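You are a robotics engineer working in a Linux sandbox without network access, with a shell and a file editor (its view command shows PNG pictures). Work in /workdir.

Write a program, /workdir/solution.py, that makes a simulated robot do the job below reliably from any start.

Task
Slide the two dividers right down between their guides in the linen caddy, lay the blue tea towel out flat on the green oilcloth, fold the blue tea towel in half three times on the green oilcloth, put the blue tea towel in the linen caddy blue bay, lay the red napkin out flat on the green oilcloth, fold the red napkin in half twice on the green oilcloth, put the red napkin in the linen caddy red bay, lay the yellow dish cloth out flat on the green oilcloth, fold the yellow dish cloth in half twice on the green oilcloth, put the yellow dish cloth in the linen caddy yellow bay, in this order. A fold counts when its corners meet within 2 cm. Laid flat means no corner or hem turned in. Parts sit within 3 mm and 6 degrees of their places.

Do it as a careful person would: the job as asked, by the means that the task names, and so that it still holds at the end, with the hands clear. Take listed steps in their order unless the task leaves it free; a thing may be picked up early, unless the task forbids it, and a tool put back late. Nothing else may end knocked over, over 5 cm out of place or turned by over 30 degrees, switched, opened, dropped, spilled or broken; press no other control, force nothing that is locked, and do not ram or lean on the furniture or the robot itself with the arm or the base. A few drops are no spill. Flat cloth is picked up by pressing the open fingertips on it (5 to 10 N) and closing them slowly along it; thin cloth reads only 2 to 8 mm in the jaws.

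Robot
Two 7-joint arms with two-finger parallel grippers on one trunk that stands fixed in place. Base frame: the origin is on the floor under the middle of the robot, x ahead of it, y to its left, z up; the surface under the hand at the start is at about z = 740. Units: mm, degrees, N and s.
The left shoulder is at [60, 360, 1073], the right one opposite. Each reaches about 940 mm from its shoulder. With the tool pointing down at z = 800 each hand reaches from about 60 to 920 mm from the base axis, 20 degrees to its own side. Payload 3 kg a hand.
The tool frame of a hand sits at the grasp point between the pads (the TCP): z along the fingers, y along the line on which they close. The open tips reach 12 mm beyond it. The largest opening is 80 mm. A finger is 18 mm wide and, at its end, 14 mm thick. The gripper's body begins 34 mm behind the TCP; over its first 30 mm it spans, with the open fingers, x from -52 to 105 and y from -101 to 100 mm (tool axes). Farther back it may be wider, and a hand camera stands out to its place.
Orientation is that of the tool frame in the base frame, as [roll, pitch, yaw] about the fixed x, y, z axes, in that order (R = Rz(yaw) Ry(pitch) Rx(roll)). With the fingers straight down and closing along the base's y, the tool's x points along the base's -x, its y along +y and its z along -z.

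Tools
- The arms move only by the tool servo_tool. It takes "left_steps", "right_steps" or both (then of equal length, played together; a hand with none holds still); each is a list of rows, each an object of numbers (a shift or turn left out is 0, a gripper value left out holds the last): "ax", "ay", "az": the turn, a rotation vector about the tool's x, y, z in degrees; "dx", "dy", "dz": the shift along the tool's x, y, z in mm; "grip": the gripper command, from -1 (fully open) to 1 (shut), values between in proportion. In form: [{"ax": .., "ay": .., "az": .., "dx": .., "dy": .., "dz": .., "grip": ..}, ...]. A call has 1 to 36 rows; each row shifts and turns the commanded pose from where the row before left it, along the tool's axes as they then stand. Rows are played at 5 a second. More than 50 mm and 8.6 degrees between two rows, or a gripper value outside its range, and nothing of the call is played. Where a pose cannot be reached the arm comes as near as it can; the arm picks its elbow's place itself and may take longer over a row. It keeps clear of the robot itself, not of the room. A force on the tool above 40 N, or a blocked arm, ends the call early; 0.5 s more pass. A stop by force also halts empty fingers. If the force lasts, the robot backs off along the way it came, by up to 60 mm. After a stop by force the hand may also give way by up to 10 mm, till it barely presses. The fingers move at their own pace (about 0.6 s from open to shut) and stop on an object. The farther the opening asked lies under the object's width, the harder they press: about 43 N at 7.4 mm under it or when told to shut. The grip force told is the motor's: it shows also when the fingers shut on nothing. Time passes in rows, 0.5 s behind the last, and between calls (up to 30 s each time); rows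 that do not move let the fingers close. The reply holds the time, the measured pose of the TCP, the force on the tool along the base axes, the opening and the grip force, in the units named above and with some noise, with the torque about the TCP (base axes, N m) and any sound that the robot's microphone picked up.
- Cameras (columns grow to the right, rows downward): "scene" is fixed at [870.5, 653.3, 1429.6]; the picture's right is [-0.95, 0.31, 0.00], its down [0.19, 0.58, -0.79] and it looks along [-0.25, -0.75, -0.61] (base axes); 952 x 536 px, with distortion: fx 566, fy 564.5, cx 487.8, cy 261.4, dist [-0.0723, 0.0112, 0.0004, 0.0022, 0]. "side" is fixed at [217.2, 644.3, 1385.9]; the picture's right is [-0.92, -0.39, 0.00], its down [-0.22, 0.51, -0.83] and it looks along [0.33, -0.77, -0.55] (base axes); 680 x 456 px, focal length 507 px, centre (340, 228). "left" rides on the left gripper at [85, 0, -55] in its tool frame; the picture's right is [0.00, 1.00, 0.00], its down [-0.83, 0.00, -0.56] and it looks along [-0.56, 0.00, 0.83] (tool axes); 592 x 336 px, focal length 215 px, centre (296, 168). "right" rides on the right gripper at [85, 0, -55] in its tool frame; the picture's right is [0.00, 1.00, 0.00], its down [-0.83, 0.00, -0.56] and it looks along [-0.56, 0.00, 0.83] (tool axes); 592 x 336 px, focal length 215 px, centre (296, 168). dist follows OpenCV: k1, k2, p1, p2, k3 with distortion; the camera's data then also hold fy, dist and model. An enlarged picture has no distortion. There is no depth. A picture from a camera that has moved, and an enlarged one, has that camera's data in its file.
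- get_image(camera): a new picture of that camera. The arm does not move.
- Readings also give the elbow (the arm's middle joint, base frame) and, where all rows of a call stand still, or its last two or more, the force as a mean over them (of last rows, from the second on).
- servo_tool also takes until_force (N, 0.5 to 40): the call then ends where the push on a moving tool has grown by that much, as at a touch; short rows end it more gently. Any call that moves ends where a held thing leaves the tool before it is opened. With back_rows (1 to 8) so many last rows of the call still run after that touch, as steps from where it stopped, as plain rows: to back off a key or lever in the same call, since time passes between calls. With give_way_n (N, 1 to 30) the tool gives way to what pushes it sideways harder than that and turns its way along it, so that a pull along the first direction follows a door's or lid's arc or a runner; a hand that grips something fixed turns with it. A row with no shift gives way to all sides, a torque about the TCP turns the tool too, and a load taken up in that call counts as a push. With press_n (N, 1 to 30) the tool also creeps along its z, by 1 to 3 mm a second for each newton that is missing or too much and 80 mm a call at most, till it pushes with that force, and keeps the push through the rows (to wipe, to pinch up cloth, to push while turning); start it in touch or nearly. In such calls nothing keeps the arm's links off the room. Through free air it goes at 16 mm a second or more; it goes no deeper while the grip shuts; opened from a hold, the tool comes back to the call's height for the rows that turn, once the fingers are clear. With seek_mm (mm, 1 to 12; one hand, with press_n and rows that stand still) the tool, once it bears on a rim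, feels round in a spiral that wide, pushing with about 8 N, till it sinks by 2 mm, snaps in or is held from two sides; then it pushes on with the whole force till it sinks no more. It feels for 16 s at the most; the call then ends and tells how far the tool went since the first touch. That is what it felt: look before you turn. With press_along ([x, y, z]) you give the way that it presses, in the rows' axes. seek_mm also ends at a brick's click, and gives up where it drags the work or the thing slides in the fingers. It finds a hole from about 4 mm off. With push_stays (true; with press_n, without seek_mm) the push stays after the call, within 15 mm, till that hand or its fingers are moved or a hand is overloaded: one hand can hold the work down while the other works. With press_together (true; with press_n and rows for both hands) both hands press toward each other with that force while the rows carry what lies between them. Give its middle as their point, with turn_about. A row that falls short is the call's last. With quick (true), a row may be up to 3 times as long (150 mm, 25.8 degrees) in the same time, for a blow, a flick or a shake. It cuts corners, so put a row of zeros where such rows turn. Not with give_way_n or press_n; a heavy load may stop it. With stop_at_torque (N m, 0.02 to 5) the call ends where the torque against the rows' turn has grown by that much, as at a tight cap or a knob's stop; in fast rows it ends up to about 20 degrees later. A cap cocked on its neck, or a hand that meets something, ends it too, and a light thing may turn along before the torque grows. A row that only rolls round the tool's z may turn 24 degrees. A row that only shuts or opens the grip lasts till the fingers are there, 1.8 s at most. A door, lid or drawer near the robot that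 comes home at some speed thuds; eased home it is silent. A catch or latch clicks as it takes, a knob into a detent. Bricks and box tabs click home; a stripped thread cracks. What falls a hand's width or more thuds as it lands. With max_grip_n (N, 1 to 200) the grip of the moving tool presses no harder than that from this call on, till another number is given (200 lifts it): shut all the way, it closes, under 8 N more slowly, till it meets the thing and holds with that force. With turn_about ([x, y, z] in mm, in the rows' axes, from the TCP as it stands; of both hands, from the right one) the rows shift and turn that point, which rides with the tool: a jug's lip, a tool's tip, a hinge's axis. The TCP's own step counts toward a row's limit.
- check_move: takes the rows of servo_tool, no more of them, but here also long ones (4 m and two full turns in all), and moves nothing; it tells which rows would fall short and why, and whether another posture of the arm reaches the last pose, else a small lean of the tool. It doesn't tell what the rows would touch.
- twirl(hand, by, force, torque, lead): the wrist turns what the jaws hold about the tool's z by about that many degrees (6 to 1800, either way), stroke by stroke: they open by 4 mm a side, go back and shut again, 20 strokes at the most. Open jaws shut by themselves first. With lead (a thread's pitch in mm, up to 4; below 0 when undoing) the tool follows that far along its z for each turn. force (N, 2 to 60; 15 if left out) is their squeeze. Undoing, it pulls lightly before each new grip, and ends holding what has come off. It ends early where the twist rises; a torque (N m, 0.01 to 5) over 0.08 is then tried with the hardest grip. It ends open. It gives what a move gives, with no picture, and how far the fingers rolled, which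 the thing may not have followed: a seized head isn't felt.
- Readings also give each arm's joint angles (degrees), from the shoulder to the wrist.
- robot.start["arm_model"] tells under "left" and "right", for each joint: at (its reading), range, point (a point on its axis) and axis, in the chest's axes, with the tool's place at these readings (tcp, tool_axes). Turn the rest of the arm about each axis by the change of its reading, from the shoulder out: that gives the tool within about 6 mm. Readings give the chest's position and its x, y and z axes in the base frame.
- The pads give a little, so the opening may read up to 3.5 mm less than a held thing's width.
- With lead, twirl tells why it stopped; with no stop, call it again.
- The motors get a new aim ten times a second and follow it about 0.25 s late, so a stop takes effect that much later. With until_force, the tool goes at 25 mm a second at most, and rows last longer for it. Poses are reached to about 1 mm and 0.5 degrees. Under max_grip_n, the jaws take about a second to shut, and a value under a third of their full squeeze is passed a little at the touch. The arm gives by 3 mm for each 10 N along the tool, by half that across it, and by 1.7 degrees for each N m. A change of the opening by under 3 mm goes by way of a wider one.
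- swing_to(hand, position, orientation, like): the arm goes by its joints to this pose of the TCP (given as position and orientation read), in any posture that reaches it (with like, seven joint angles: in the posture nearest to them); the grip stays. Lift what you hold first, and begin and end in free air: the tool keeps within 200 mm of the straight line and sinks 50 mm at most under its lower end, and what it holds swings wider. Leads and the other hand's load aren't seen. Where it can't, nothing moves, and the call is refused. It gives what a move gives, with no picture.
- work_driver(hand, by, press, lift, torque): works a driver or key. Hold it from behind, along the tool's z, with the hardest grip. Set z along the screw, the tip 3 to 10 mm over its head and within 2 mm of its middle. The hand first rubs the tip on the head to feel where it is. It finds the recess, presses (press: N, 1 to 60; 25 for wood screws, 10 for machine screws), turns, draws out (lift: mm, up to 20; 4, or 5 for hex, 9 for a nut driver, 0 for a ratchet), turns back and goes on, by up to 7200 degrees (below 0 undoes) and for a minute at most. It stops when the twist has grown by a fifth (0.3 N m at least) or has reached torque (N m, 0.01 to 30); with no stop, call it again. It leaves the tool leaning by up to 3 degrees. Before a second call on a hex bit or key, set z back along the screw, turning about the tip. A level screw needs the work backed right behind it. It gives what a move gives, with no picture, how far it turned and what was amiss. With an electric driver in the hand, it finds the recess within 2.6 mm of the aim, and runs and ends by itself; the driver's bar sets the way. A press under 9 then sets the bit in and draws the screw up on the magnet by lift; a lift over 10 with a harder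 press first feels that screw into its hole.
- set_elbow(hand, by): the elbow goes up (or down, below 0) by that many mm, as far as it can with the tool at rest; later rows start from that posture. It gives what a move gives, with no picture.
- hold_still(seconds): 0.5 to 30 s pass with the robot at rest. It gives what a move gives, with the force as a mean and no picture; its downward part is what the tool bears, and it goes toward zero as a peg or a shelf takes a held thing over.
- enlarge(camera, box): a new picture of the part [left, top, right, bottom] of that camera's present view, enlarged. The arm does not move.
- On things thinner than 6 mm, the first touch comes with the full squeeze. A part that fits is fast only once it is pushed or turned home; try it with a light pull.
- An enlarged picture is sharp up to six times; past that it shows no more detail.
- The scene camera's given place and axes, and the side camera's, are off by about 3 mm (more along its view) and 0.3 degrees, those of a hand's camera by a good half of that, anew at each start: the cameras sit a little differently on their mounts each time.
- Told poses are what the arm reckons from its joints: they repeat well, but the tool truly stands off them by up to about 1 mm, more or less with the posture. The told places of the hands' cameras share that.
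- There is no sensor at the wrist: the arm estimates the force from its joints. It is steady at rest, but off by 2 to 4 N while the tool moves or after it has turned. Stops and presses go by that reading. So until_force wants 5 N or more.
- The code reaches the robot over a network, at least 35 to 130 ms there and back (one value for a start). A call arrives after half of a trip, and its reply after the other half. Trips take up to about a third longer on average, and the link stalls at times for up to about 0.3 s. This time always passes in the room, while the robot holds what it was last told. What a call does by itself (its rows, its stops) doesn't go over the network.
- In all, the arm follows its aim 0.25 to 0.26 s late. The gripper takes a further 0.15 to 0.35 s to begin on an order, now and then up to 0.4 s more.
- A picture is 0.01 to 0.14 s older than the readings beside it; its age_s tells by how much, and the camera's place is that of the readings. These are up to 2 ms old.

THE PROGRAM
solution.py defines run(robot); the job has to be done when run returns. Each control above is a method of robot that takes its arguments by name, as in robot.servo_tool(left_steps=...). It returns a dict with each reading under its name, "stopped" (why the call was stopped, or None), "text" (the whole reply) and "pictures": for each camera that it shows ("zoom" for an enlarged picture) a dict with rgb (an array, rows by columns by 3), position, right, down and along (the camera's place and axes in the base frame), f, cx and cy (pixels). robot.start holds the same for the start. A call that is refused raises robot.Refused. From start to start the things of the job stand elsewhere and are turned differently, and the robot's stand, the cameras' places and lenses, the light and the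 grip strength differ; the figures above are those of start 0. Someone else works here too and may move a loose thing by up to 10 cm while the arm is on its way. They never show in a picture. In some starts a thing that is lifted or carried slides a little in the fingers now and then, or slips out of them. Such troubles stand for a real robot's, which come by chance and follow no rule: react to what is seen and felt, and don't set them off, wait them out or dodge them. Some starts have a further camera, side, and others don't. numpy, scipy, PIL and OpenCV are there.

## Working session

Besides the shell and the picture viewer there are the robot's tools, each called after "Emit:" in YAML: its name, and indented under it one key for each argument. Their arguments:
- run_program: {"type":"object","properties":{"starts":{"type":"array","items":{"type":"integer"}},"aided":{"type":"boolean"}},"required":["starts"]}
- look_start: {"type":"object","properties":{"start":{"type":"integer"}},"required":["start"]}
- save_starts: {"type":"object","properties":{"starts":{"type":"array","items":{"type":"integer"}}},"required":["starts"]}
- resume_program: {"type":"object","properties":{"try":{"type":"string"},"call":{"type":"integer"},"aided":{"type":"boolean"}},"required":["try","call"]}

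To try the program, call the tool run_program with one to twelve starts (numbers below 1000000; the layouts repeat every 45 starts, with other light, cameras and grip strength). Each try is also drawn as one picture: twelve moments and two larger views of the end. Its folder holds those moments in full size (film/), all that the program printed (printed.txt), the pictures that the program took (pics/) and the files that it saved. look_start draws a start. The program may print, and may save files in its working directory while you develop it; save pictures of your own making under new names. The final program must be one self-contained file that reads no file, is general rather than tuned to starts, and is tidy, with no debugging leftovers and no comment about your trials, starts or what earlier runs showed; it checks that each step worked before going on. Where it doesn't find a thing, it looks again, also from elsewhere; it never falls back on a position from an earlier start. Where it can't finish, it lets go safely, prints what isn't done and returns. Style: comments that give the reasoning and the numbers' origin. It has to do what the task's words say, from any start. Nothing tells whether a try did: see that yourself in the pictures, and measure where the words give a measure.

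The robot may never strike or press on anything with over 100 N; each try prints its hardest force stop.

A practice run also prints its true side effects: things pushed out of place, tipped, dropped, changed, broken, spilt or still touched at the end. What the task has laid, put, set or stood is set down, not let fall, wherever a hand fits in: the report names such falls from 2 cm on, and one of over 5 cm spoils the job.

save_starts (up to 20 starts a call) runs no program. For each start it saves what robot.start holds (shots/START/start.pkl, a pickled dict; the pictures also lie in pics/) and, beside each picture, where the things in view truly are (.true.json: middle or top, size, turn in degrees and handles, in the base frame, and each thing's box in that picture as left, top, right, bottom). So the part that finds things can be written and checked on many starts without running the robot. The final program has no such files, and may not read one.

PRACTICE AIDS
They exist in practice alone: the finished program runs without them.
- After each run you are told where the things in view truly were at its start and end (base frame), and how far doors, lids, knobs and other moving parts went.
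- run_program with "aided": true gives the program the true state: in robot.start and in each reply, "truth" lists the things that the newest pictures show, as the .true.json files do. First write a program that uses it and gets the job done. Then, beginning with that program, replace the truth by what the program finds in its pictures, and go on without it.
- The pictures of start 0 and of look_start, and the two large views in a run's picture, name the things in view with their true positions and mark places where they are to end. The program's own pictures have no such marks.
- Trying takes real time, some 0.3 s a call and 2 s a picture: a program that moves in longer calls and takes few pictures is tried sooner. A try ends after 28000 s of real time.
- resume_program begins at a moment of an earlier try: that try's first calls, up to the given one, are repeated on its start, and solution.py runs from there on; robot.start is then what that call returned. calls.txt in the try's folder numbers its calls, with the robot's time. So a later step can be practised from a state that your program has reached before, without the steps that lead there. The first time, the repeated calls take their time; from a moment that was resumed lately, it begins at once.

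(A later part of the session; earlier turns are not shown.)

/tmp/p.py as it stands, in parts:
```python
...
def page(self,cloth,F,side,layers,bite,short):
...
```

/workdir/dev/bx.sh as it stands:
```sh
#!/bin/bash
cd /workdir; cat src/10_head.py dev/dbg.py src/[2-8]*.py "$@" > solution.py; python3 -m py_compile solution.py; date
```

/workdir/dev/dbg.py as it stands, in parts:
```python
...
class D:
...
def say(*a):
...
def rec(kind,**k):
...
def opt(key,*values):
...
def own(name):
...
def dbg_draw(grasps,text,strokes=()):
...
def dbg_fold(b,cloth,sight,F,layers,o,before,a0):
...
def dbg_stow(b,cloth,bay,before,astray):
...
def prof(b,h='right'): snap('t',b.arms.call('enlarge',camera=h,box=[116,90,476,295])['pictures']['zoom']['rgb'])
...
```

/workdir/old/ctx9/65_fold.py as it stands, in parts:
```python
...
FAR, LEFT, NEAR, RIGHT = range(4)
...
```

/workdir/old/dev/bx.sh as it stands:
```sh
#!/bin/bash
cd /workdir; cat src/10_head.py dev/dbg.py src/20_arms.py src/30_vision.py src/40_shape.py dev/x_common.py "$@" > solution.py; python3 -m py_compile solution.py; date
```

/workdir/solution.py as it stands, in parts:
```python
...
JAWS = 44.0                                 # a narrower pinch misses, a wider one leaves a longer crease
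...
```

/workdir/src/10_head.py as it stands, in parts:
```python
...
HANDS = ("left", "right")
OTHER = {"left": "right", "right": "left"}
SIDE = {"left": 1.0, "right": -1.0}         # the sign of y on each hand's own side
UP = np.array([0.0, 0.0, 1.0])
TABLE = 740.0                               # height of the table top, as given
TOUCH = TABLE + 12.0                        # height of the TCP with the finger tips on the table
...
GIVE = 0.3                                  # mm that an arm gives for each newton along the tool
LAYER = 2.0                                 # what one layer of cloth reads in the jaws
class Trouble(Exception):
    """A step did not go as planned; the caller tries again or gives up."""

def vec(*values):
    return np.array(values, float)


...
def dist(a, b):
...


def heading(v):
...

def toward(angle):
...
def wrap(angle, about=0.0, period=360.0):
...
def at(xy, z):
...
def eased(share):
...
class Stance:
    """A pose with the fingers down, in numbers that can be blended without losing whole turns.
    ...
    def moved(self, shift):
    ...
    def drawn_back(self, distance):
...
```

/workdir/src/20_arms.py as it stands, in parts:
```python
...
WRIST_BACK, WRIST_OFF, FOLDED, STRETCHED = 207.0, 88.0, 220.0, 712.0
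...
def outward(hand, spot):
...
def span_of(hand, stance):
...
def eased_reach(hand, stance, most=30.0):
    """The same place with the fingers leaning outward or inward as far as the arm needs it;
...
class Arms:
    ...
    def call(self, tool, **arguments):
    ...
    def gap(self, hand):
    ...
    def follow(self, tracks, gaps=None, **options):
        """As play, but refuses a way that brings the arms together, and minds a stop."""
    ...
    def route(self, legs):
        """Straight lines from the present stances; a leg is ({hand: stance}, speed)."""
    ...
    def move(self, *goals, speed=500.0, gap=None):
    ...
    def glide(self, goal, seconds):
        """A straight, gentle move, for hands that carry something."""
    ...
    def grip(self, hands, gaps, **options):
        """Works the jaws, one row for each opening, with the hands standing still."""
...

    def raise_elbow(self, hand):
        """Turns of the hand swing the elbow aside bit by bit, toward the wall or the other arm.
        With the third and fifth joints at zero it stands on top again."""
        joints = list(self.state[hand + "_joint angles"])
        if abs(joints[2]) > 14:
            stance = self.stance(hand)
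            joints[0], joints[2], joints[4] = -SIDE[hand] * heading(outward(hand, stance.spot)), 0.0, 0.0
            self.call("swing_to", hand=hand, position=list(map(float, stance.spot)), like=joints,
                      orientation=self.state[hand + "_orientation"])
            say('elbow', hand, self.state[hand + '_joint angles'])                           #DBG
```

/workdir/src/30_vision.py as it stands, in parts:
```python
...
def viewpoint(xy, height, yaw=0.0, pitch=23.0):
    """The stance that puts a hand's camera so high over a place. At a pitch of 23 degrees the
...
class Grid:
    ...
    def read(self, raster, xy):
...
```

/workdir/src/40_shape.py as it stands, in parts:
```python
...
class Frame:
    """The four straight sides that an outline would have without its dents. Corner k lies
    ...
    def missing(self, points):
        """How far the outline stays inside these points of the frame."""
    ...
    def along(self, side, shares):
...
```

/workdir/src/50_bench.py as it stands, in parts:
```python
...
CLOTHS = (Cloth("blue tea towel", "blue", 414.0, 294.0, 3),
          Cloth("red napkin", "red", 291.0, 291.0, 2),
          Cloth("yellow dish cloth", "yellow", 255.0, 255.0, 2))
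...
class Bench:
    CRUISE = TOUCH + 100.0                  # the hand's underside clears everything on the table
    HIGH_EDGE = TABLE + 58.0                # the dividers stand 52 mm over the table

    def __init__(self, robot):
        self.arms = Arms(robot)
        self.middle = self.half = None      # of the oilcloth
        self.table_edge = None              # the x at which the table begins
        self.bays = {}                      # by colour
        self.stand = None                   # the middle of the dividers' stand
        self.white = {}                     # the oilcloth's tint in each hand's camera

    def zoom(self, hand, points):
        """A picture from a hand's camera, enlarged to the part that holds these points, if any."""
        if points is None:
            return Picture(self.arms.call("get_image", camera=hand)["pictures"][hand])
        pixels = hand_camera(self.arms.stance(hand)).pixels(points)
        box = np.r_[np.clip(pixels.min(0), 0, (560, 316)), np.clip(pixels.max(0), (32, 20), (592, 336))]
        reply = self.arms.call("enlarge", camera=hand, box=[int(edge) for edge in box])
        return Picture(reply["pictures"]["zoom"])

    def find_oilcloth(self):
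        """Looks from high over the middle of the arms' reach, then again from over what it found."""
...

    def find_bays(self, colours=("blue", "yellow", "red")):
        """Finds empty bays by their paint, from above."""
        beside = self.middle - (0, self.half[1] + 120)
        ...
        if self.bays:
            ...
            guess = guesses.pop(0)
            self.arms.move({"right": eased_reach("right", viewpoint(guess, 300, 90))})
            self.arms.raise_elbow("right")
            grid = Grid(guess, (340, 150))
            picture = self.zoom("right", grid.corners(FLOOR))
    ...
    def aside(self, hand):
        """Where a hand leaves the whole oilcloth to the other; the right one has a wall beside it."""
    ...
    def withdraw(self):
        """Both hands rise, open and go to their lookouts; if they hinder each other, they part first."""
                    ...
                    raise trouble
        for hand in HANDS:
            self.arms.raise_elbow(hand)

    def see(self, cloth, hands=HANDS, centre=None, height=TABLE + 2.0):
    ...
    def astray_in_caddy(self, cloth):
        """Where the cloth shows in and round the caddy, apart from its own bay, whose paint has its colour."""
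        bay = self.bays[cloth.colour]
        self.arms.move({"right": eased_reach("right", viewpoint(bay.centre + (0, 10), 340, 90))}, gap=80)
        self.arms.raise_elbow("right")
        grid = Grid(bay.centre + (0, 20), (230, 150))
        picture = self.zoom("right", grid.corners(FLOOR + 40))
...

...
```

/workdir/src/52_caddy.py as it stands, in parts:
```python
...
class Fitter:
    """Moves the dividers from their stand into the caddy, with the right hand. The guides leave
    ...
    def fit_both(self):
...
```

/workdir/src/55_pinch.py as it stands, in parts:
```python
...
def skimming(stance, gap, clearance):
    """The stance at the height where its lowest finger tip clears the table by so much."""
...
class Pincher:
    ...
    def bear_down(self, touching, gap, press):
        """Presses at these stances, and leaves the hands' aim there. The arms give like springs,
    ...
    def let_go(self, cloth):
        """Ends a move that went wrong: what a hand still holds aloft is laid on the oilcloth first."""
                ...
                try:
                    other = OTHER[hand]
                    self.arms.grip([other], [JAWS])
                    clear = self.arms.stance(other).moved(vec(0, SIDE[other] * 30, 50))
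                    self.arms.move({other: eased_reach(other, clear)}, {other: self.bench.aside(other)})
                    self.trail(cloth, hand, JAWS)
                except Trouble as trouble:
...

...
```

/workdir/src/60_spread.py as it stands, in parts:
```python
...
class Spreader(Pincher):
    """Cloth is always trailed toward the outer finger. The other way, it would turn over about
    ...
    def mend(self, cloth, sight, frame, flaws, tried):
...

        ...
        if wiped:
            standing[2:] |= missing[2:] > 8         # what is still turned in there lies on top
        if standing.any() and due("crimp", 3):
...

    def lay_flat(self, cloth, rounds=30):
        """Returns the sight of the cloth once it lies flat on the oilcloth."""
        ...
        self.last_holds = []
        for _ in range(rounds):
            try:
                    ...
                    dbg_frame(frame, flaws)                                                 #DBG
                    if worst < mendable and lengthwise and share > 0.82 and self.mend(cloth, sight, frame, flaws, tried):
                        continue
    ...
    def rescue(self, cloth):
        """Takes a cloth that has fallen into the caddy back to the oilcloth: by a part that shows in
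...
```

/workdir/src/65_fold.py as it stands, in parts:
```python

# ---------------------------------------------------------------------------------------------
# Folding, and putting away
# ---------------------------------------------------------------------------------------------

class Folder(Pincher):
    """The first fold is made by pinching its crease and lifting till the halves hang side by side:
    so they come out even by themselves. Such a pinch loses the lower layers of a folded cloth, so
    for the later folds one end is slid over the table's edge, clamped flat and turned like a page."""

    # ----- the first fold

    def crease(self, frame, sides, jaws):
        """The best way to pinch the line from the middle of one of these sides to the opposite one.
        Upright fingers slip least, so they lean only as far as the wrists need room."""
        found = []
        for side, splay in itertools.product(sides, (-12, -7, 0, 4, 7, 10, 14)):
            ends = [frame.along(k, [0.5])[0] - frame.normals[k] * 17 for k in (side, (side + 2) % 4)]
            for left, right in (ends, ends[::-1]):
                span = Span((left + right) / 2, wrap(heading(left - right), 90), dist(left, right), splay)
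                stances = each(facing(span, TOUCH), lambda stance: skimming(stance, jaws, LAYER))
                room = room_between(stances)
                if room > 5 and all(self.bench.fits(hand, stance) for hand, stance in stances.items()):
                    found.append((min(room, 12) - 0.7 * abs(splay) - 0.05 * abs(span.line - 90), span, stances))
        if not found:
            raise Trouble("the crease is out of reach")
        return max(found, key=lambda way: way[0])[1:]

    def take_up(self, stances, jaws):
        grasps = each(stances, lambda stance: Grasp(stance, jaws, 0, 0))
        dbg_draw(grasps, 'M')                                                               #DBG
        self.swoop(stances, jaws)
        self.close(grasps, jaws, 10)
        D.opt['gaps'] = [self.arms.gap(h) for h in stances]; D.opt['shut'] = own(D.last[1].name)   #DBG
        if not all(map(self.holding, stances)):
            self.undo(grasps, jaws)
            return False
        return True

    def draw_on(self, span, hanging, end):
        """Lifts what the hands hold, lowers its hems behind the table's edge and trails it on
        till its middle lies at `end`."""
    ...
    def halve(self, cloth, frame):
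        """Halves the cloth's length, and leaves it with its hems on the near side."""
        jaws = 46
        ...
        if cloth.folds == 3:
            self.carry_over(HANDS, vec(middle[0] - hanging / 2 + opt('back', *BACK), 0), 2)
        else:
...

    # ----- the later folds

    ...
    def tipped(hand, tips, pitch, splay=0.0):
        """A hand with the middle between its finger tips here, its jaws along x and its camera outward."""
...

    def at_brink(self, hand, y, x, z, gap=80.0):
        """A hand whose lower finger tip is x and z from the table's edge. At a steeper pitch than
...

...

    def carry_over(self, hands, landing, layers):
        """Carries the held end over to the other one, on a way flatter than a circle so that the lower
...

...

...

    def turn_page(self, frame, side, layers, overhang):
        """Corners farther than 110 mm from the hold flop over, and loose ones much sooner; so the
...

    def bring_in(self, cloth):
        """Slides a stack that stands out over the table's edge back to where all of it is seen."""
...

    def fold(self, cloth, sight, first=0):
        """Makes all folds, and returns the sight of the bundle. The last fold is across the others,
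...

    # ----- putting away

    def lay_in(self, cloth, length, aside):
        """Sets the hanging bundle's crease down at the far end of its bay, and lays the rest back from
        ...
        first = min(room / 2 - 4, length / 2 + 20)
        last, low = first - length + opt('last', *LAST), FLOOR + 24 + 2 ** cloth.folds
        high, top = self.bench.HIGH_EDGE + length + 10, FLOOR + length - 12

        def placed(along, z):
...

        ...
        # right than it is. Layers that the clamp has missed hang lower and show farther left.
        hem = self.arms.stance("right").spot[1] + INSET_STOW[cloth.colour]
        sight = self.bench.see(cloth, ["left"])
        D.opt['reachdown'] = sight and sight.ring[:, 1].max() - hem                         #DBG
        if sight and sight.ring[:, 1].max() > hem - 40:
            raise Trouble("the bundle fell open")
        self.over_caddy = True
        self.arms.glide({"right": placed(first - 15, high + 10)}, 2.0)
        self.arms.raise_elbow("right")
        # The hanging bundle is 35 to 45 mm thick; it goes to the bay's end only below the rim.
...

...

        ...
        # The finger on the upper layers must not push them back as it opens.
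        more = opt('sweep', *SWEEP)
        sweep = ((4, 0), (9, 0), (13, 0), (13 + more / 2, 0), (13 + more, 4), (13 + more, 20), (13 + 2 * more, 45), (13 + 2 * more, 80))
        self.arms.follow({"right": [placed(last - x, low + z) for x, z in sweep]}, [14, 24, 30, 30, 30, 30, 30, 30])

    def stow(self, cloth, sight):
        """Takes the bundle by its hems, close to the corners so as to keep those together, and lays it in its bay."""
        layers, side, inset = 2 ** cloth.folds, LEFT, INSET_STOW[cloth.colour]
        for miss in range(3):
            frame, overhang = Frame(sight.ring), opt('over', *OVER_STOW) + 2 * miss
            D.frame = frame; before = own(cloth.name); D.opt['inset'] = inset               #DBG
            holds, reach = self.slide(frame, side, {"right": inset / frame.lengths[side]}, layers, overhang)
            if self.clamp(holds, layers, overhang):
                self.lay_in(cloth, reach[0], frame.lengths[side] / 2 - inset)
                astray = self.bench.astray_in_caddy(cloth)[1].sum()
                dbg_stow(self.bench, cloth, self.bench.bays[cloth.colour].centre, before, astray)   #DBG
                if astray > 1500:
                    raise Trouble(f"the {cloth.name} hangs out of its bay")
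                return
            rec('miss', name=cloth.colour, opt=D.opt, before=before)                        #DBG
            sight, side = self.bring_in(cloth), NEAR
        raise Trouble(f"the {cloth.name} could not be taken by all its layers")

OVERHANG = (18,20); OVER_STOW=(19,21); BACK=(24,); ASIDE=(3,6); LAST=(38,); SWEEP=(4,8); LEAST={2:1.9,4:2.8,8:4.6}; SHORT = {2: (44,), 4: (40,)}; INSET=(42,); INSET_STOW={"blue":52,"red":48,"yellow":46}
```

```bash
cd /workdir; cat > /tmp/ed.py <<'E'
import re
def sub(path,old,new):
    s=open(path).read(); assert s.count(old)==1,(path,old[:60],s.count(old)); open(path,'w').write(s.replace(old,new))
def between(path,a,b,new):
    s=open(path).read(); i=s.index(a); j=s.index(b,i) if b else len(s); open(path,'w').write(s[:i]+new+s[j:])

between('src/20_arms.py','    def raise_elbow(',None,'''    def raise_elbow(self, hand, inward=0.0):
        """Turns of the hand swing the elbow aside bit by bit, toward the wall or the other arm. With
        the third and fifth joints at zero it stands on top again. `inward` degrees of the third
        keep it off the wall when the upper arm leans back. One swing may fall short of that."""
        for _ in range(2):
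            stance, joints = self.stance(hand), list(self.state[hand + "_joint angles"])
            if abs(joints[2] - inward) < 12:
                break
            joints[0], joints[2], joints[4] = -SIDE[hand] * heading(outward(hand, stance.spot)) - inward, inward, 0.0
            self.call("swing_to", hand=hand, position=list(map(float, stance.spot)), like=joints,
                      orientation=self.state[hand + "_orientation"])
            say('elbow', hand, inward, self.state[hand + '_joint angles'])                  #DBG
''')
B='src/50_bench.py'
sub(B,'''        for hand in HANDS:
            self.arms.raise_elbow(hand)
''','''        self.arms.raise_elbow("left")
        self.arms.raise_elbow("right", self.OFF_WALL)
''')
sub(B,'''    HIGH_EDGE = TABLE + 58.0                # the dividers stand 52 mm over the table
''','''    HIGH_EDGE = TABLE + 58.0                # the dividers stand 52 mm over the table
    OFF_WALL = 30.0                         # degrees of the right arm's third joint, some 70 mm at its elbow
''')
sub(B,'''            self.arms.move({"right": eased_reach("right", viewpoint(guess, 300, 90))})
            self.arms.raise_elbow("right")
''','''            self.view_caddy(guess, 300)
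''')
sub(B,'''        self.arms.move({"right": eased_reach("right", viewpoint(bay.centre + (0, 10), 340, 90))}, gap=80)
        self.arms.raise_elbow("right")
''','''        self.view_caddy(bay.centre + (0, 10), 340)
''')
sub(B,'''    def find_bays(self''','''    def view_caddy(self, place, height):
        """Along the wall, the right elbow has room only when it stands on top."""
        self.arms.raise_elbow("right")
        self.arms.move({"right": eased_reach("right", viewpoint(place, height, 90))}, gap=80)
        self.arms.raise_elbow("right")

    def find_bays(self''')
sub(B,'''        self.white = {}                     # the oilcloth's tint in each hand's camera
''','''        self.white = {}                     # the oilcloth's tint in each hand's camera
        self.patient_till = math.inf        # the time up to which small flaws are worth starting over

    def overlook(self, flaw):
        """Tells whether patience with the present cloth has run out; the flaw then stays, and is told."""
        if self.arms.state["time_s"] < self.patient_till:
            return False
        print(f"Not done well: {flaw}.")
        return True
''')
P='src/55_pinch.py'
sub(P,'''                    other = OTHER[hand]
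''','''                    other = OTHER[hand]
                    if self.arms.state["right_elbow"][1] < self.bench.middle[1] - 370:
                        self.arms.raise_elbow("right", self.bench.OFF_WALL * (self.arms.state["right_joint angles"][1] < 0))
''')
S='src/60_spread.py'
sub(S,"standing[2:] |= missing[2:] > 8 ","standing[2:] |= missing[2:] > 12")
sub(S,'''                    if worst < mendable and''','''                    if 12 < worst < 30 and lengthwise and share > 0.94 and self.bench.overlook(f"the {cloth.name} has a corner turned in"):
                        return sight
                    if worst < mendable and''')
sub(S,"def lay_flat(self, cloth, rounds=30):","def lay_flat(self, cloth):")
sub(S,"for _ in range(rounds):","for _ in range(60):")

F='src/65_fold.py'
sub(F,'''# ---------------------------------------------------------------------------------------------

class Folder(Pincher):
    """The first fold is made by pinching its crease and lifting till the halves hang side by side:
    so they come out even by themselves. Such a pinch loses the lower layers of a folded cloth, so
    for the later folds one end is slid over the table's edge, clamped flat and turned like a page."""
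''','''# ---------------------------------------------------------------------------------------------

class Folder(Pincher):
    """The first fold is made by pinching its crease and lifting till the halves hang side by side:
    so they come out even by themselves. Such a pinch loses the lower layers of a folded cloth, so
    for the last fold one end is slid over the table's edge, clamped flat and turned like a page."""

    # Hems stand out over the table's edge by about a pad's length; from 24 mm on, they droop.
    OVERHANG = 19.0
    # The jaws read less than this if they have missed some of 2, 4 or 8 layers.
    LEAST = {2: 1.9, 4: 2.8, 8: 4.6}
    # A turned page is let go so far before its place: what the jaws held, and its bend round them.
    SHORT = {"blue": 37.0, "red": 42.0, "yellow": 38.0}
    # How far from its corners a bundle is held: a third of its side keeps them together, and it hangs straight.
    INSET = {"blue": 52.0, "red": 48.0, "yellow": 46.0}

    def __init__(self, bench):
        super().__init__(bench)
        self.over_caddy = False             # whether a mishap may have left the cloth in there
''')
sub(F,'''        """Halves the cloth's length, and leaves it with its hems on the near side."""''','''        """Halves the cloth's length, and leaves it with its hems on the near side. For a cloth that
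        takes three folds, the crease that is still held is then carried back onto the hems."""''')
sub(F,"opt('back', *BACK)","24")
sub(F,"# ----- the later folds","# ----- the last fold")
between(F,'    def at_brink(','    def carry_over(','''    def at_brink(self, y, x, z, gap=80.0):
        """The right hand with its lower finger tip x and z from the table's edge. At a steeper pitch
        than 21 degrees, its body would meet the plate on which the arms stand."""
        rise = toward(21) * gap / 2
        return self.tipped("right", vec(self.bench.table_edge + x + rise[0], y, TABLE + z + rise[1]), 21)

    def lane(self, y, aside):
        """The least y, from this one on, for the middle of a stack that is to be clamped so far `aside`
        from it: close to its own shoulder, the right arm cannot fold up far enough."""
        while span_of("right", self.at_brink(y + aside, -25, -13).drawn_back(25)) < FOLDED - 10:
            y += 5
        return y

    def slide(self, frame, goal, turn, layers):
        """Presses both finger tips on the stack, turns it and takes its middle to the goal; all layers
        follow. The ends of a strip lag least if the tips stand wide apart along it."""
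        strip = frame.lengths.max() > 1.7 * frame.lengths.min()
        jaws = 80.0 if strip else min(80.0, frame.lengths.min() - 42)
        easy = heading(outward("right", frame.centre)) + 35 - turn / 2
        yaw = wrap(heading(frame.normals[frame.lengths.argmin()]) + 90, easy, 180 if strip else 90)

        def touching(share):
            stance = Stance(at(frame.centre + (goal - frame.centre) * share, TOUCH), yaw + turn * share)
            return skimming(eased_reach("right", stance), jaws, 0.75 * layers * LAYER)

        start = touching(0)
        dbg_draw({'right': start}, f'slide{turn:.0f}')                                      #DBG
        self.arms.follow(self.arms.route([({"right": start.moved(UP * 90), "left": self.bench.aside("left")}, 550),
                                          ({"right": start.moved(UP * 30)}, 300), ({"right": start}, 80)]), jaws)
        self.bear_down({"right": start}, jaws, 7)
        depth = UP * (self.arms.stance("right").spot[2] - start.spot[2] - GIVE * 7)
        shares = eased(np.linspace(0, 1, 4 + int(max(abs(turn) / 12, dist(goal, frame.centre) / 28)))[1:])
        self.arms.follow({"right": [touching(share).moved(depth) for share in np.r_[shares, 1]]}, jaws)

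    def present(self, cloth, sight, side, inset, layers, overhang):
        """Brings one side of the stack out over the table's edge. Returns that side's length, the y of a
        hold that is `inset` from its left corner, and the way from there to the opposite side."""
        # A limp stack lags behind the turning fingers by up to 10 degrees, so it is looked at and turned again.
        for turns_left in (2, 1, 0):
            frame = Frame(sight.ring)
            D.frame = frame                                                                 #DBG
            across = frame.along((side + 2) % 4, [0.5])[0] - frame.along(side, [0.5])[0]
            # The longer sides tell its direction best.
            turn = wrap(-heading(across * np.linalg.norm(across) - frame.normals[side] * frame.lengths[side] ** 2), 30)
            say('face', round(turn, 1), frame.lengths, frame.missing(frame.corners))         #DBG
            if abs(turn) < 4 or not turns_left:
                break
            # It turns where its corners sweep clear of the table's edge, the stand and the other cloths.
            pivot = vec(self.bench.middle[0] - 30, self.lane(self.bench.middle[1] - 5, frame.lengths[side] / 2 - inset))
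            self.slide(frame, pivot, turn, layers)
            sight, side = self.bring_in(cloth), NEAR
        faced = own(cloth.name)                                                             #DBG
        share = inset / frame.lengths[NEAR]
        hold = frame.along(NEAR, [share])[0]
        hold -= frame.normals[NEAR] * min(frame.missing([hold])[0], 8)
        shift = vec(self.bench.table_edge - overhang - hold[0], self.lane(hold[1], 0) - hold[1])
        self.slide(frame, frame.centre + shift, 0, layers)
        reach = frame.along(FAR, [1 - share])[0] - hold
        D.opt.update(faced=faced, slid=own(cloth.name), edge=self.bench.table_edge, hold=[hold + shift], reach=reach, over=overhang)   #DBG
        return frame.lengths[NEAR], hold[1] + shift[1], reach

    def clamp(self, y, layers, overhang):
        """The lower finger goes down beside the table's edge and lifts the overhanging hems on its
        pad; then the upper one comes down on them. Nothing buckles, so no layer shifts."""
        high, entry = 6 + layers, self.at_brink(y, -overhang - 6, -13)
        legs = [(self.arms.stance("right").moved(UP * 45), 200), (eased_reach("right", entry.drawn_back(60), 10), 400),
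                (entry.drawn_back(25), 120), (entry, 100)]
        legs += [(self.at_brink(y, x, z), 40) for x, z in ((9 - overhang, -13), (-5, 1), (0, high))]
        self.arms.follow(self.arms.route([({"right": stance}, speed) for stance, speed in legs]), 80)
        gaps = [66, 54, 42, 30, 20, 10, 0, 0, 0]
        self.arms.follow({"right": [self.at_brink(y, 0, high, gap + 8) for gap in gaps]}, gaps)
        D.opt['gaps'] = [self.arms.gap('right')]; D.opt['shut'] = own(D.last[1].name); prof(self.bench)   #DBG
        if self.arms.gap("right") > self.LEAST[layers]:
            return True
        self.arms.grip(["right"], [60])
        self.arms.move({"right": self.arms.stance("right").moved(vec(-15, 0, 45))}, speed=150)
        return False

''')
between(F,'    def turn_page(','    def bring_in(','''    def turn_page(self, cloth, sight, side, layers, overhang):
        """Corners farther than 110 mm from the hold flop over, and loose ones much sooner; so the
        hand holds 42 mm from those."""
        _, y, reach = self.present(cloth, sight, side, 42, layers, overhang)
        if not self.clamp(y, layers, overhang):
            return False
        D.opt.update(short=self.SHORT[cloth.colour], aside=2)                               #DBG
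        self.carry_over(["right"], reach + (self.bench.table_edge - overhang - self.SHORT[cloth.colour], 2), layers)
        return True

''')
between(F,'    def fold(self','    # ----- putting away','''    def fold(self, cloth, sight):
        """Makes all folds, and returns the sight of the bundle, which has its corners at the far left.
        A layer that has landed askew makes the outline larger than it should be, or wider at one end."""
        layers = 2 ** (cloth.folds - 1)
        for last, side in ((False, None), (True, RIGHT)):
            area = sight.area                                                               #DBG
            for miss in range(3):
                D.frame = frame = Frame(sight.ring); before = own(cloth.name)               #DBG
                done = (self.turn_page(cloth, sight, side, layers, self.OVERHANG + 2 * miss) if last
                        else self.halve(cloth, Frame(sight.ring)))
                o = dict(D.opt)                                                             #DBG
                sight, side = self.bring_in(cloth), NEAR
                dbg_fold(self.bench, cloth, sight, frame, layers if last else 1, o, before, area)   #DBG
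                if done:
                    break
            size = vec(cloth.length / layers, cloth.width / 2) if last else vec(cloth.width, cloth.length / layers)
            excess = Frame(sight.ring).lengths - np.tile(size, 2)
            say('excess', excess)                                                           #DBG
            if last:
                askew = (excess > 20).any() or excess[FAR] - excess[NEAR] > 11
            else:
                askew = (excess > ((14, 9, 14, 9) if layers == 2 else (16, 14, 16, 14))).any()
            flaw = f"a fold of the {cloth.name} came out uneven"
            if not 0.8 < sight.area / size.prod() < 1.28 or askew and not self.bench.overlook(flaw):
                dbg_draw({}, 'bad')                                                         #DBG
                raise Trouble(flaw)
        return sight

''')
sub(F,"opt('last', *LAST)","38")
sub(F,"INSET_STOW[cloth.colour]\n        sight","self.INSET[cloth.colour]\n        sight")
sub(F,'''> hem - 40:
''','''> hem - 50:
''')
sub(F,'''        self.over_caddy = True
        self.arms.glide(''','''        self.over_caddy = True
        self.arms.raise_elbow("right")
        self.arms.glide(''')
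between(F,"        more = opt('sweep'","        self.arms.follow({\"right\": [placed(last - x","        sweep = ((4, 0), (9, 0), (13, 0), (16, 0), (19, 4), (19, 20), (25, 45), (25, 80))\n")
between(F,'    def stow(self',None,'''    def stow(self, cloth, sight):
        """Takes the bundle by its hems, close to the corners so as to keep those together, and lays it in its bay."""
        layers, side, inset = 2 ** cloth.folds, LEFT, self.INSET[cloth.colour]
        for miss in range(3):
            # The top of a thick bundle is seen 2 mm farther out than it is.
            overhang = self.OVERHANG + 2 + 2 * miss
            before = own(cloth.name)                                                        #DBG
            width, y, reach = self.present(cloth, sight, side, inset, layers, overhang)
            D.opt['inset'] = inset                                                          #DBG
            if self.clamp(y, layers, overhang):
                self.lay_in(cloth, reach[0], width / 2 - inset)
                astray = self.bench.astray_in_caddy(cloth)[1].sum()
                dbg_stow(self.bench, cloth, self.bench.bays[cloth.colour].centre, before, astray)   #DBG
                # 1500 square mm are more than the part of a neat bundle that stands over the paint's rim.
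                if astray > 2500:
                    raise Trouble(f"the {cloth.name} hangs out of its bay")
                return
            rec('miss', name=cloth.colour, opt=D.opt, before=before)                        #DBG
            sight, side = self.bring_in(cloth), NEAR
        raise Trouble(f"the {cloth.name} could not be taken by all its layers")
''')
open('src/80_job.py','w').write('''

# ---------------------------------------------------------------------------------------------
# The job
# ---------------------------------------------------------------------------------------------

def put_away(bench, cloth):
    """Lays one cloth flat, folds it and stows it; whatever spoils a fold starts it over. One pass takes
    some 400 s. After three times that, a small flaw no longer holds up the rest of the job."""
    spreader = Spreader(bench)
    bench.patient_till = bench.arms.state["time_s"] + 1200
    for _ in range(7):
        sight, folder = spreader.lay_flat(cloth), Folder(bench)
        rec('flat', name=cloth.colour)                                                      #DBG
        try:
            folder.fold(cloth, sight)
            bench.find_bays([cloth.colour])
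            folder.stow(cloth, folder.bring_in(cloth))
            return
        except Trouble as trouble:
            say('REDO', trouble); rec('redo', name=cloth.colour, why=str(trouble), opt=D.opt)   #DBG
            print(f"Starting the {cloth.name} over: {trouble}.")
            folder.let_go(cloth)
            if folder.over_caddy:
                spreader.rescue(cloth)
    raise Trouble(f"the {cloth.name} could not be folded neatly")


def run(robot):
    bench = Bench(robot)
    undone = ["fitting the dividers"] + [f"folding and stowing the {cloth.name}" for cloth in CLOTHS]
    try:
        bench.find_oilcloth()
        bench.arms.move({"left": bench.aside("left")})
        bench.find_bays()
        Fitter(bench).fit_both()
        say('DONE dividers')                                                                #DBG
        for cloth in CLOTHS:
            undone.pop(0)
            put_away(bench, cloth)
        undone.pop(0)
    except Trouble as trouble:
        say('GIVEUP', trouble); rec('giveup', name='blue', why=str(trouble), opt=D.opt)     #DBG
        print(f"Giving up: {trouble}. Not done: {', '.join(undone)}.")
    # Every step sets down what it holds before it gives up, so the hands only have to go clear.
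    if bench.bays:
        with contextlib.suppress(Trouble):
            bench.withdraw()
    if not undone:
        print("The dividers and all three cloths are in the caddy.")
''')
E
python3 /tmp/ed.py; grep -h "stow" runs/074_start*/log.txt | awk '{print $NF}' | sort -n | tr '\n' ' '; grep -h -A1 "fold 1" runs/074_start*/log.txt | grep -v '^--' | paste - - | grep -E " 0\.2[0-9]" | sed -E 's/\[[0-9]+ t=[0-9]+ r=[0-9]+\]//g' | cut -c1-110; cat dev/an34.py | head -20
```

```text
0 0 0 0 0 0 0 0 0 0 0 0 0 0 0 0 0 0 0 0 0 0 0 0 1430  fold 1 [1, 4, 290, 291, 294, 295] 0.26	 excess [7.9 0.7 7.8 1. ] [2.9 1.4 4.8 7.3]
 fold 1 [8, 9, 285, 293, 294, 302] 0.27	 excess [10.5 -1.3  7.6  0.7] [0.8 4.3 3.1 4.4]
 fold 1 [0, 2, 292, 292, 294, 294] 0.26	 excess [6.  1.  2.8 1.8] [3.  2.9 3.3 4.6]
 fold 1 [4, 4, 288, 290, 292, 294] 0.26	 excess [ 7.1 -0.3  2.2  0.7] [1.1 2.8 5.2 6.3]
 fold 1 [2, 25, 288, 290, 291, 293] 0.26	 excess [ 6.3  0.2  5.4 -0.4] [4.2 2.8 6.  4.7]
 fold 1 [4, 5, 290, 294, 295, 299] 0.26	 excess [ 3.5 -1.3  3.9  0.2] [1.3 3.1 3.5 6.1]
 fold 1 [2, 11, 283, 285, 291, 293] 0.26	 excess [ 3.6  2.2 -1.9  1.8] [3.2 2.5 6.  5.5]
 fold 1 [1, 8, 290, 291, 298, 299] 0.26	 excess [3.9 1.2 4.5 1.6] [1.7 1.8 2.6 4.7]
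 fold 1 [4, 6, 289, 293, 295, 299] 0.26	 excess [5.  1.5 4.1 1.9] [1.7 3.7 4.8 6.1]
 fold 1 [1, 1, 292, 293, 293, 294] 0.26	 excess [ 6.8  0.3  4.  -1.3] [2.5 3.2 3.3 4.4]
 fold 1 [3, 6, 287, 290, 293, 296] 0.27	 excess [9.3 0.7 7.1 3.9] [4.1 2.4 5.4 6.6]
 fold 1 [6, 8, 288, 294, 296, 302] 0.26	 excess [ 6.3  0.4  7.8 -1.4] [4.3 1.2 5.2 5.1]
 fold 1 [13, 17, 275, 288, 291, 304] 0.27	 excess [7.3 5.5 9.6 0.7] [ 3.5  7.  11.4  4.1]
import json,sys,glob,re,numpy as np
for d in sorted(glob.glob(f'runs/{sys.argv[1]}_start*'),key=lambda d:int(d.split('start')[1])):
    out={}; flat=set(); t0={}
    try: L=open(d+'/rec.jsonl').readlines()
    except OSError: continue
    for l in L:
        r=json.loads(l); n=r.get('name'); o=r.get('opt',{})
        if n: t0.setdefault(n,r['t'])
        if r['kind']=='look' and n not in flat:
            a=o.get('act','').rstrip('0123456789.'); a={'shove':'H','rot':'o','in':'i','wipe':'w','crimp':'c','brush':'b','drape':'d'}.get(a,a[:1])+('+' if o.get('way',0)>0 else '-' if o.get('way',0)<0 else '')+('!' if 'trouble' in o else '')
            out.setdefault(n,[]).append(f"{a}{r['share']*100:.0f}")
        if r['kind']=='flat': out[n].append(f"FLAT{r['t']-t0[n]:.0f}s"); flat.add(n)
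        if r['kind']=='fold': out[n].append(f"|M{r['layers']}:{r['errs'][1] if r['layers']==1 else r['errs'][-1]}")
        if r['kind']=='stow': out[n].append(f"|S:{r['errs'][-1] if r['errs'] else '?'}")
        if r['kind']=='redo': out[n].append('|R '+r['why'].replace('the ','')[-22:]+'|'); flat.discard(n)
        if r['kind']=='giveup': out.setdefault(n,[]).append('|X '+r['why'].replace('the ','')[-16:])
    for n,v in out.items(): print(d.split('start')[1],n[0],' '.join(v))
```

```bash
cd /workdir; cat > /tmp/ed2.py <<'E'
exec(open('/tmp/ed.py').read().split("between('src/20")[0])
B='src/50_bench.py'
sub(B,'''    OFF_WALL = 30.0                         # degrees of the right arm's third joint, some 70 mm at its elbow
''','')
between(B,'    def view_caddy(','    def find_bays(','''    def off_wall(self, x):
        """Readies the right elbow for work at this x; the wall is some 490 mm right of the oilcloth's middle.
        Up to x = 560 the upper arm leans back, and 30 degrees of swing win 70 mm; farther out they lose that."""
        self.arms.raise_elbow("right", 30.0 if x < 560 else 0.0)

    def view_caddy(self, place, height):
        self.off_wall(place[0])
        self.arms.move({"right": eased_reach("right", viewpoint(place, height, 90))})
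        self.off_wall(place[0])

''')
sub(B,'self.arms.raise_elbow("right", self.OFF_WALL)','self.off_wall(self.table_edge)')
sub(B,'''        self.view_caddy(bay.centre + (0, 10), 340)
''','''        self.view_caddy(bay.centre + (0, 10), 340)
        self.arms.grip(["right"], [80])
''')
sub('src/55_pinch.py','''                    if self.arms.state["right_elbow"][1] < self.bench.middle[1] - 370:
                        self.arms.raise_elbow("right", self.bench.OFF_WALL * (self.arms.state["right_joint angles"][1] < 0))
                    self.arms.grip([other], [JAWS])
''','''                    self.arms.grip([other], [JAWS])
                    if self.arms.state["right_elbow"][1] < self.bench.middle[1] - 370:
                        self.bench.off_wall(self.arms.stance("right").spot[0])
''')
F='src/65_fold.py'
s=open(F).read(); assert s.count('self.arms.raise_elbow("right")')==2; open(F,'w').write(s.replace('self.arms.raise_elbow("right")','self.bench.off_wall(bay[0])'))
sub(F,"# 1500 square mm are more than the part of a neat bundle that stands over the paint's rim.","# A neat bundle may stand out over the paint by a strip of 10 by 150 mm.")
sub('src/10_head.py','''

def vec(*values):''','''

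# An outline that is too odd to be fitted ends in one of the latter two; that is a reason to look again.
MISHAPS = (Trouble, ValueError, IndexError)


def vec(*values):''')
sub('src/60_spread.py','''            except Trouble as trouble:
                say('TROUBLE', trouble)''','''            except MISHAPS as trouble:
                say('TROUBLE', trouble if isinstance(trouble, Trouble) else traceback.format_exc())''')
sub('src/80_job.py','''        except Trouble as trouble:
            say('REDO', trouble)''','''        except MISHAPS as trouble:
            say('REDO', trouble if isinstance(trouble, Trouble) else traceback.format_exc())''')
sub('src/80_job.py','''    except Trouble as trouble:
        say('GIVEUP\'''','''    except MISHAPS as trouble:
        say('GIVEUP\'''')
E
python3 /tmp/ed2.py; cat > dev/e23.py <<'E'
_run=run
def run(robot):
    D.truth=robot.start.get('truth'); D.cut=CUT
    try: _run(robot)
    except Cut: say('CUT')
    except Exception: say('CRASH',traceback.format_exc())
E
echo CUT=1000 > /tmp/cut.py; dev/bx.sh dev/e23.py /tmp/cut.py; python3 dev/undef.py | grep -v "unused local"; grep -n "find_bays" src/52_caddy.py; sed -n 148,158p src/52_caddy.py;  sed -n 338,347p src/52_caddy.py; python3 -m pyflakes solution.py 2>&1 | head
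```

```text
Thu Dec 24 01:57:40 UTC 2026
unused methods []
unused globals ['dbg_turned', 'opt']
unknown attrs []
426:            self.bench.find_bays()
    def spare(self, count):
        """The dividers that still stand outside the caddy, the nearest first."""
        beyond = self.bench.middle + (self.bench.half[0] + 70, -50)
        places = [beyond + shift for shift in ((0, 0), (-60, -110), (-60, 130), (-170, 0))]
        plates = []
        for place in places if self.bench.stand is None else [self.bench.stand] + places:
            self.go(eased_reach("right", viewpoint(place - (170, 0), 350, 0, 0)), gap=80)
            self.arms.raise_elbow("right")
            plates = self.plates_near(place, (170, 230), lambda xy: ~self.bench.in_caddy(xy, 30))
            if len(plates) >= count:
                return sorted(plates, key=lambda plate: dist(plate.xy, SHOULDER["right"][:2]))
        places = [last_seen, self.bench.stand, (self.bench.stand + caddy) / 2, caddy, self.bench.middle - (100, 30)]
        low, high = caddy - (200, 0), self.bench.middle + (330, 60)
        for _ in range(7):
            place, pictures = np.clip(places.pop(0), low, high), []
            for shift in ((-75, 0), (75, 40)):
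                self.go(eased_reach("right", viewpoint(place + shift, 340, 90)), gap=80)
                self.arms.raise_elbow("right")
                pictures.append(self.bench.zoom("right", Grid(place, (250, 160), 10).corners(FLOOR + 20)))
            pose = stray_in(pictures, [self.evidence(picture) for picture in pictures])
            if pose is not None:
python3.13: No module named pyflakes
```

```bash
cd /workdir; sed -i 's/Up to x = 560 the upper/Up to x = 510 the upper/; s/30.0 if x < 560 else/30.0 if x < 510 else/' src/50_bench.py; dev/bx.sh dev/e23.py /tmp/cut.py
```

```text
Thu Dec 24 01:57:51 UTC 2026
```

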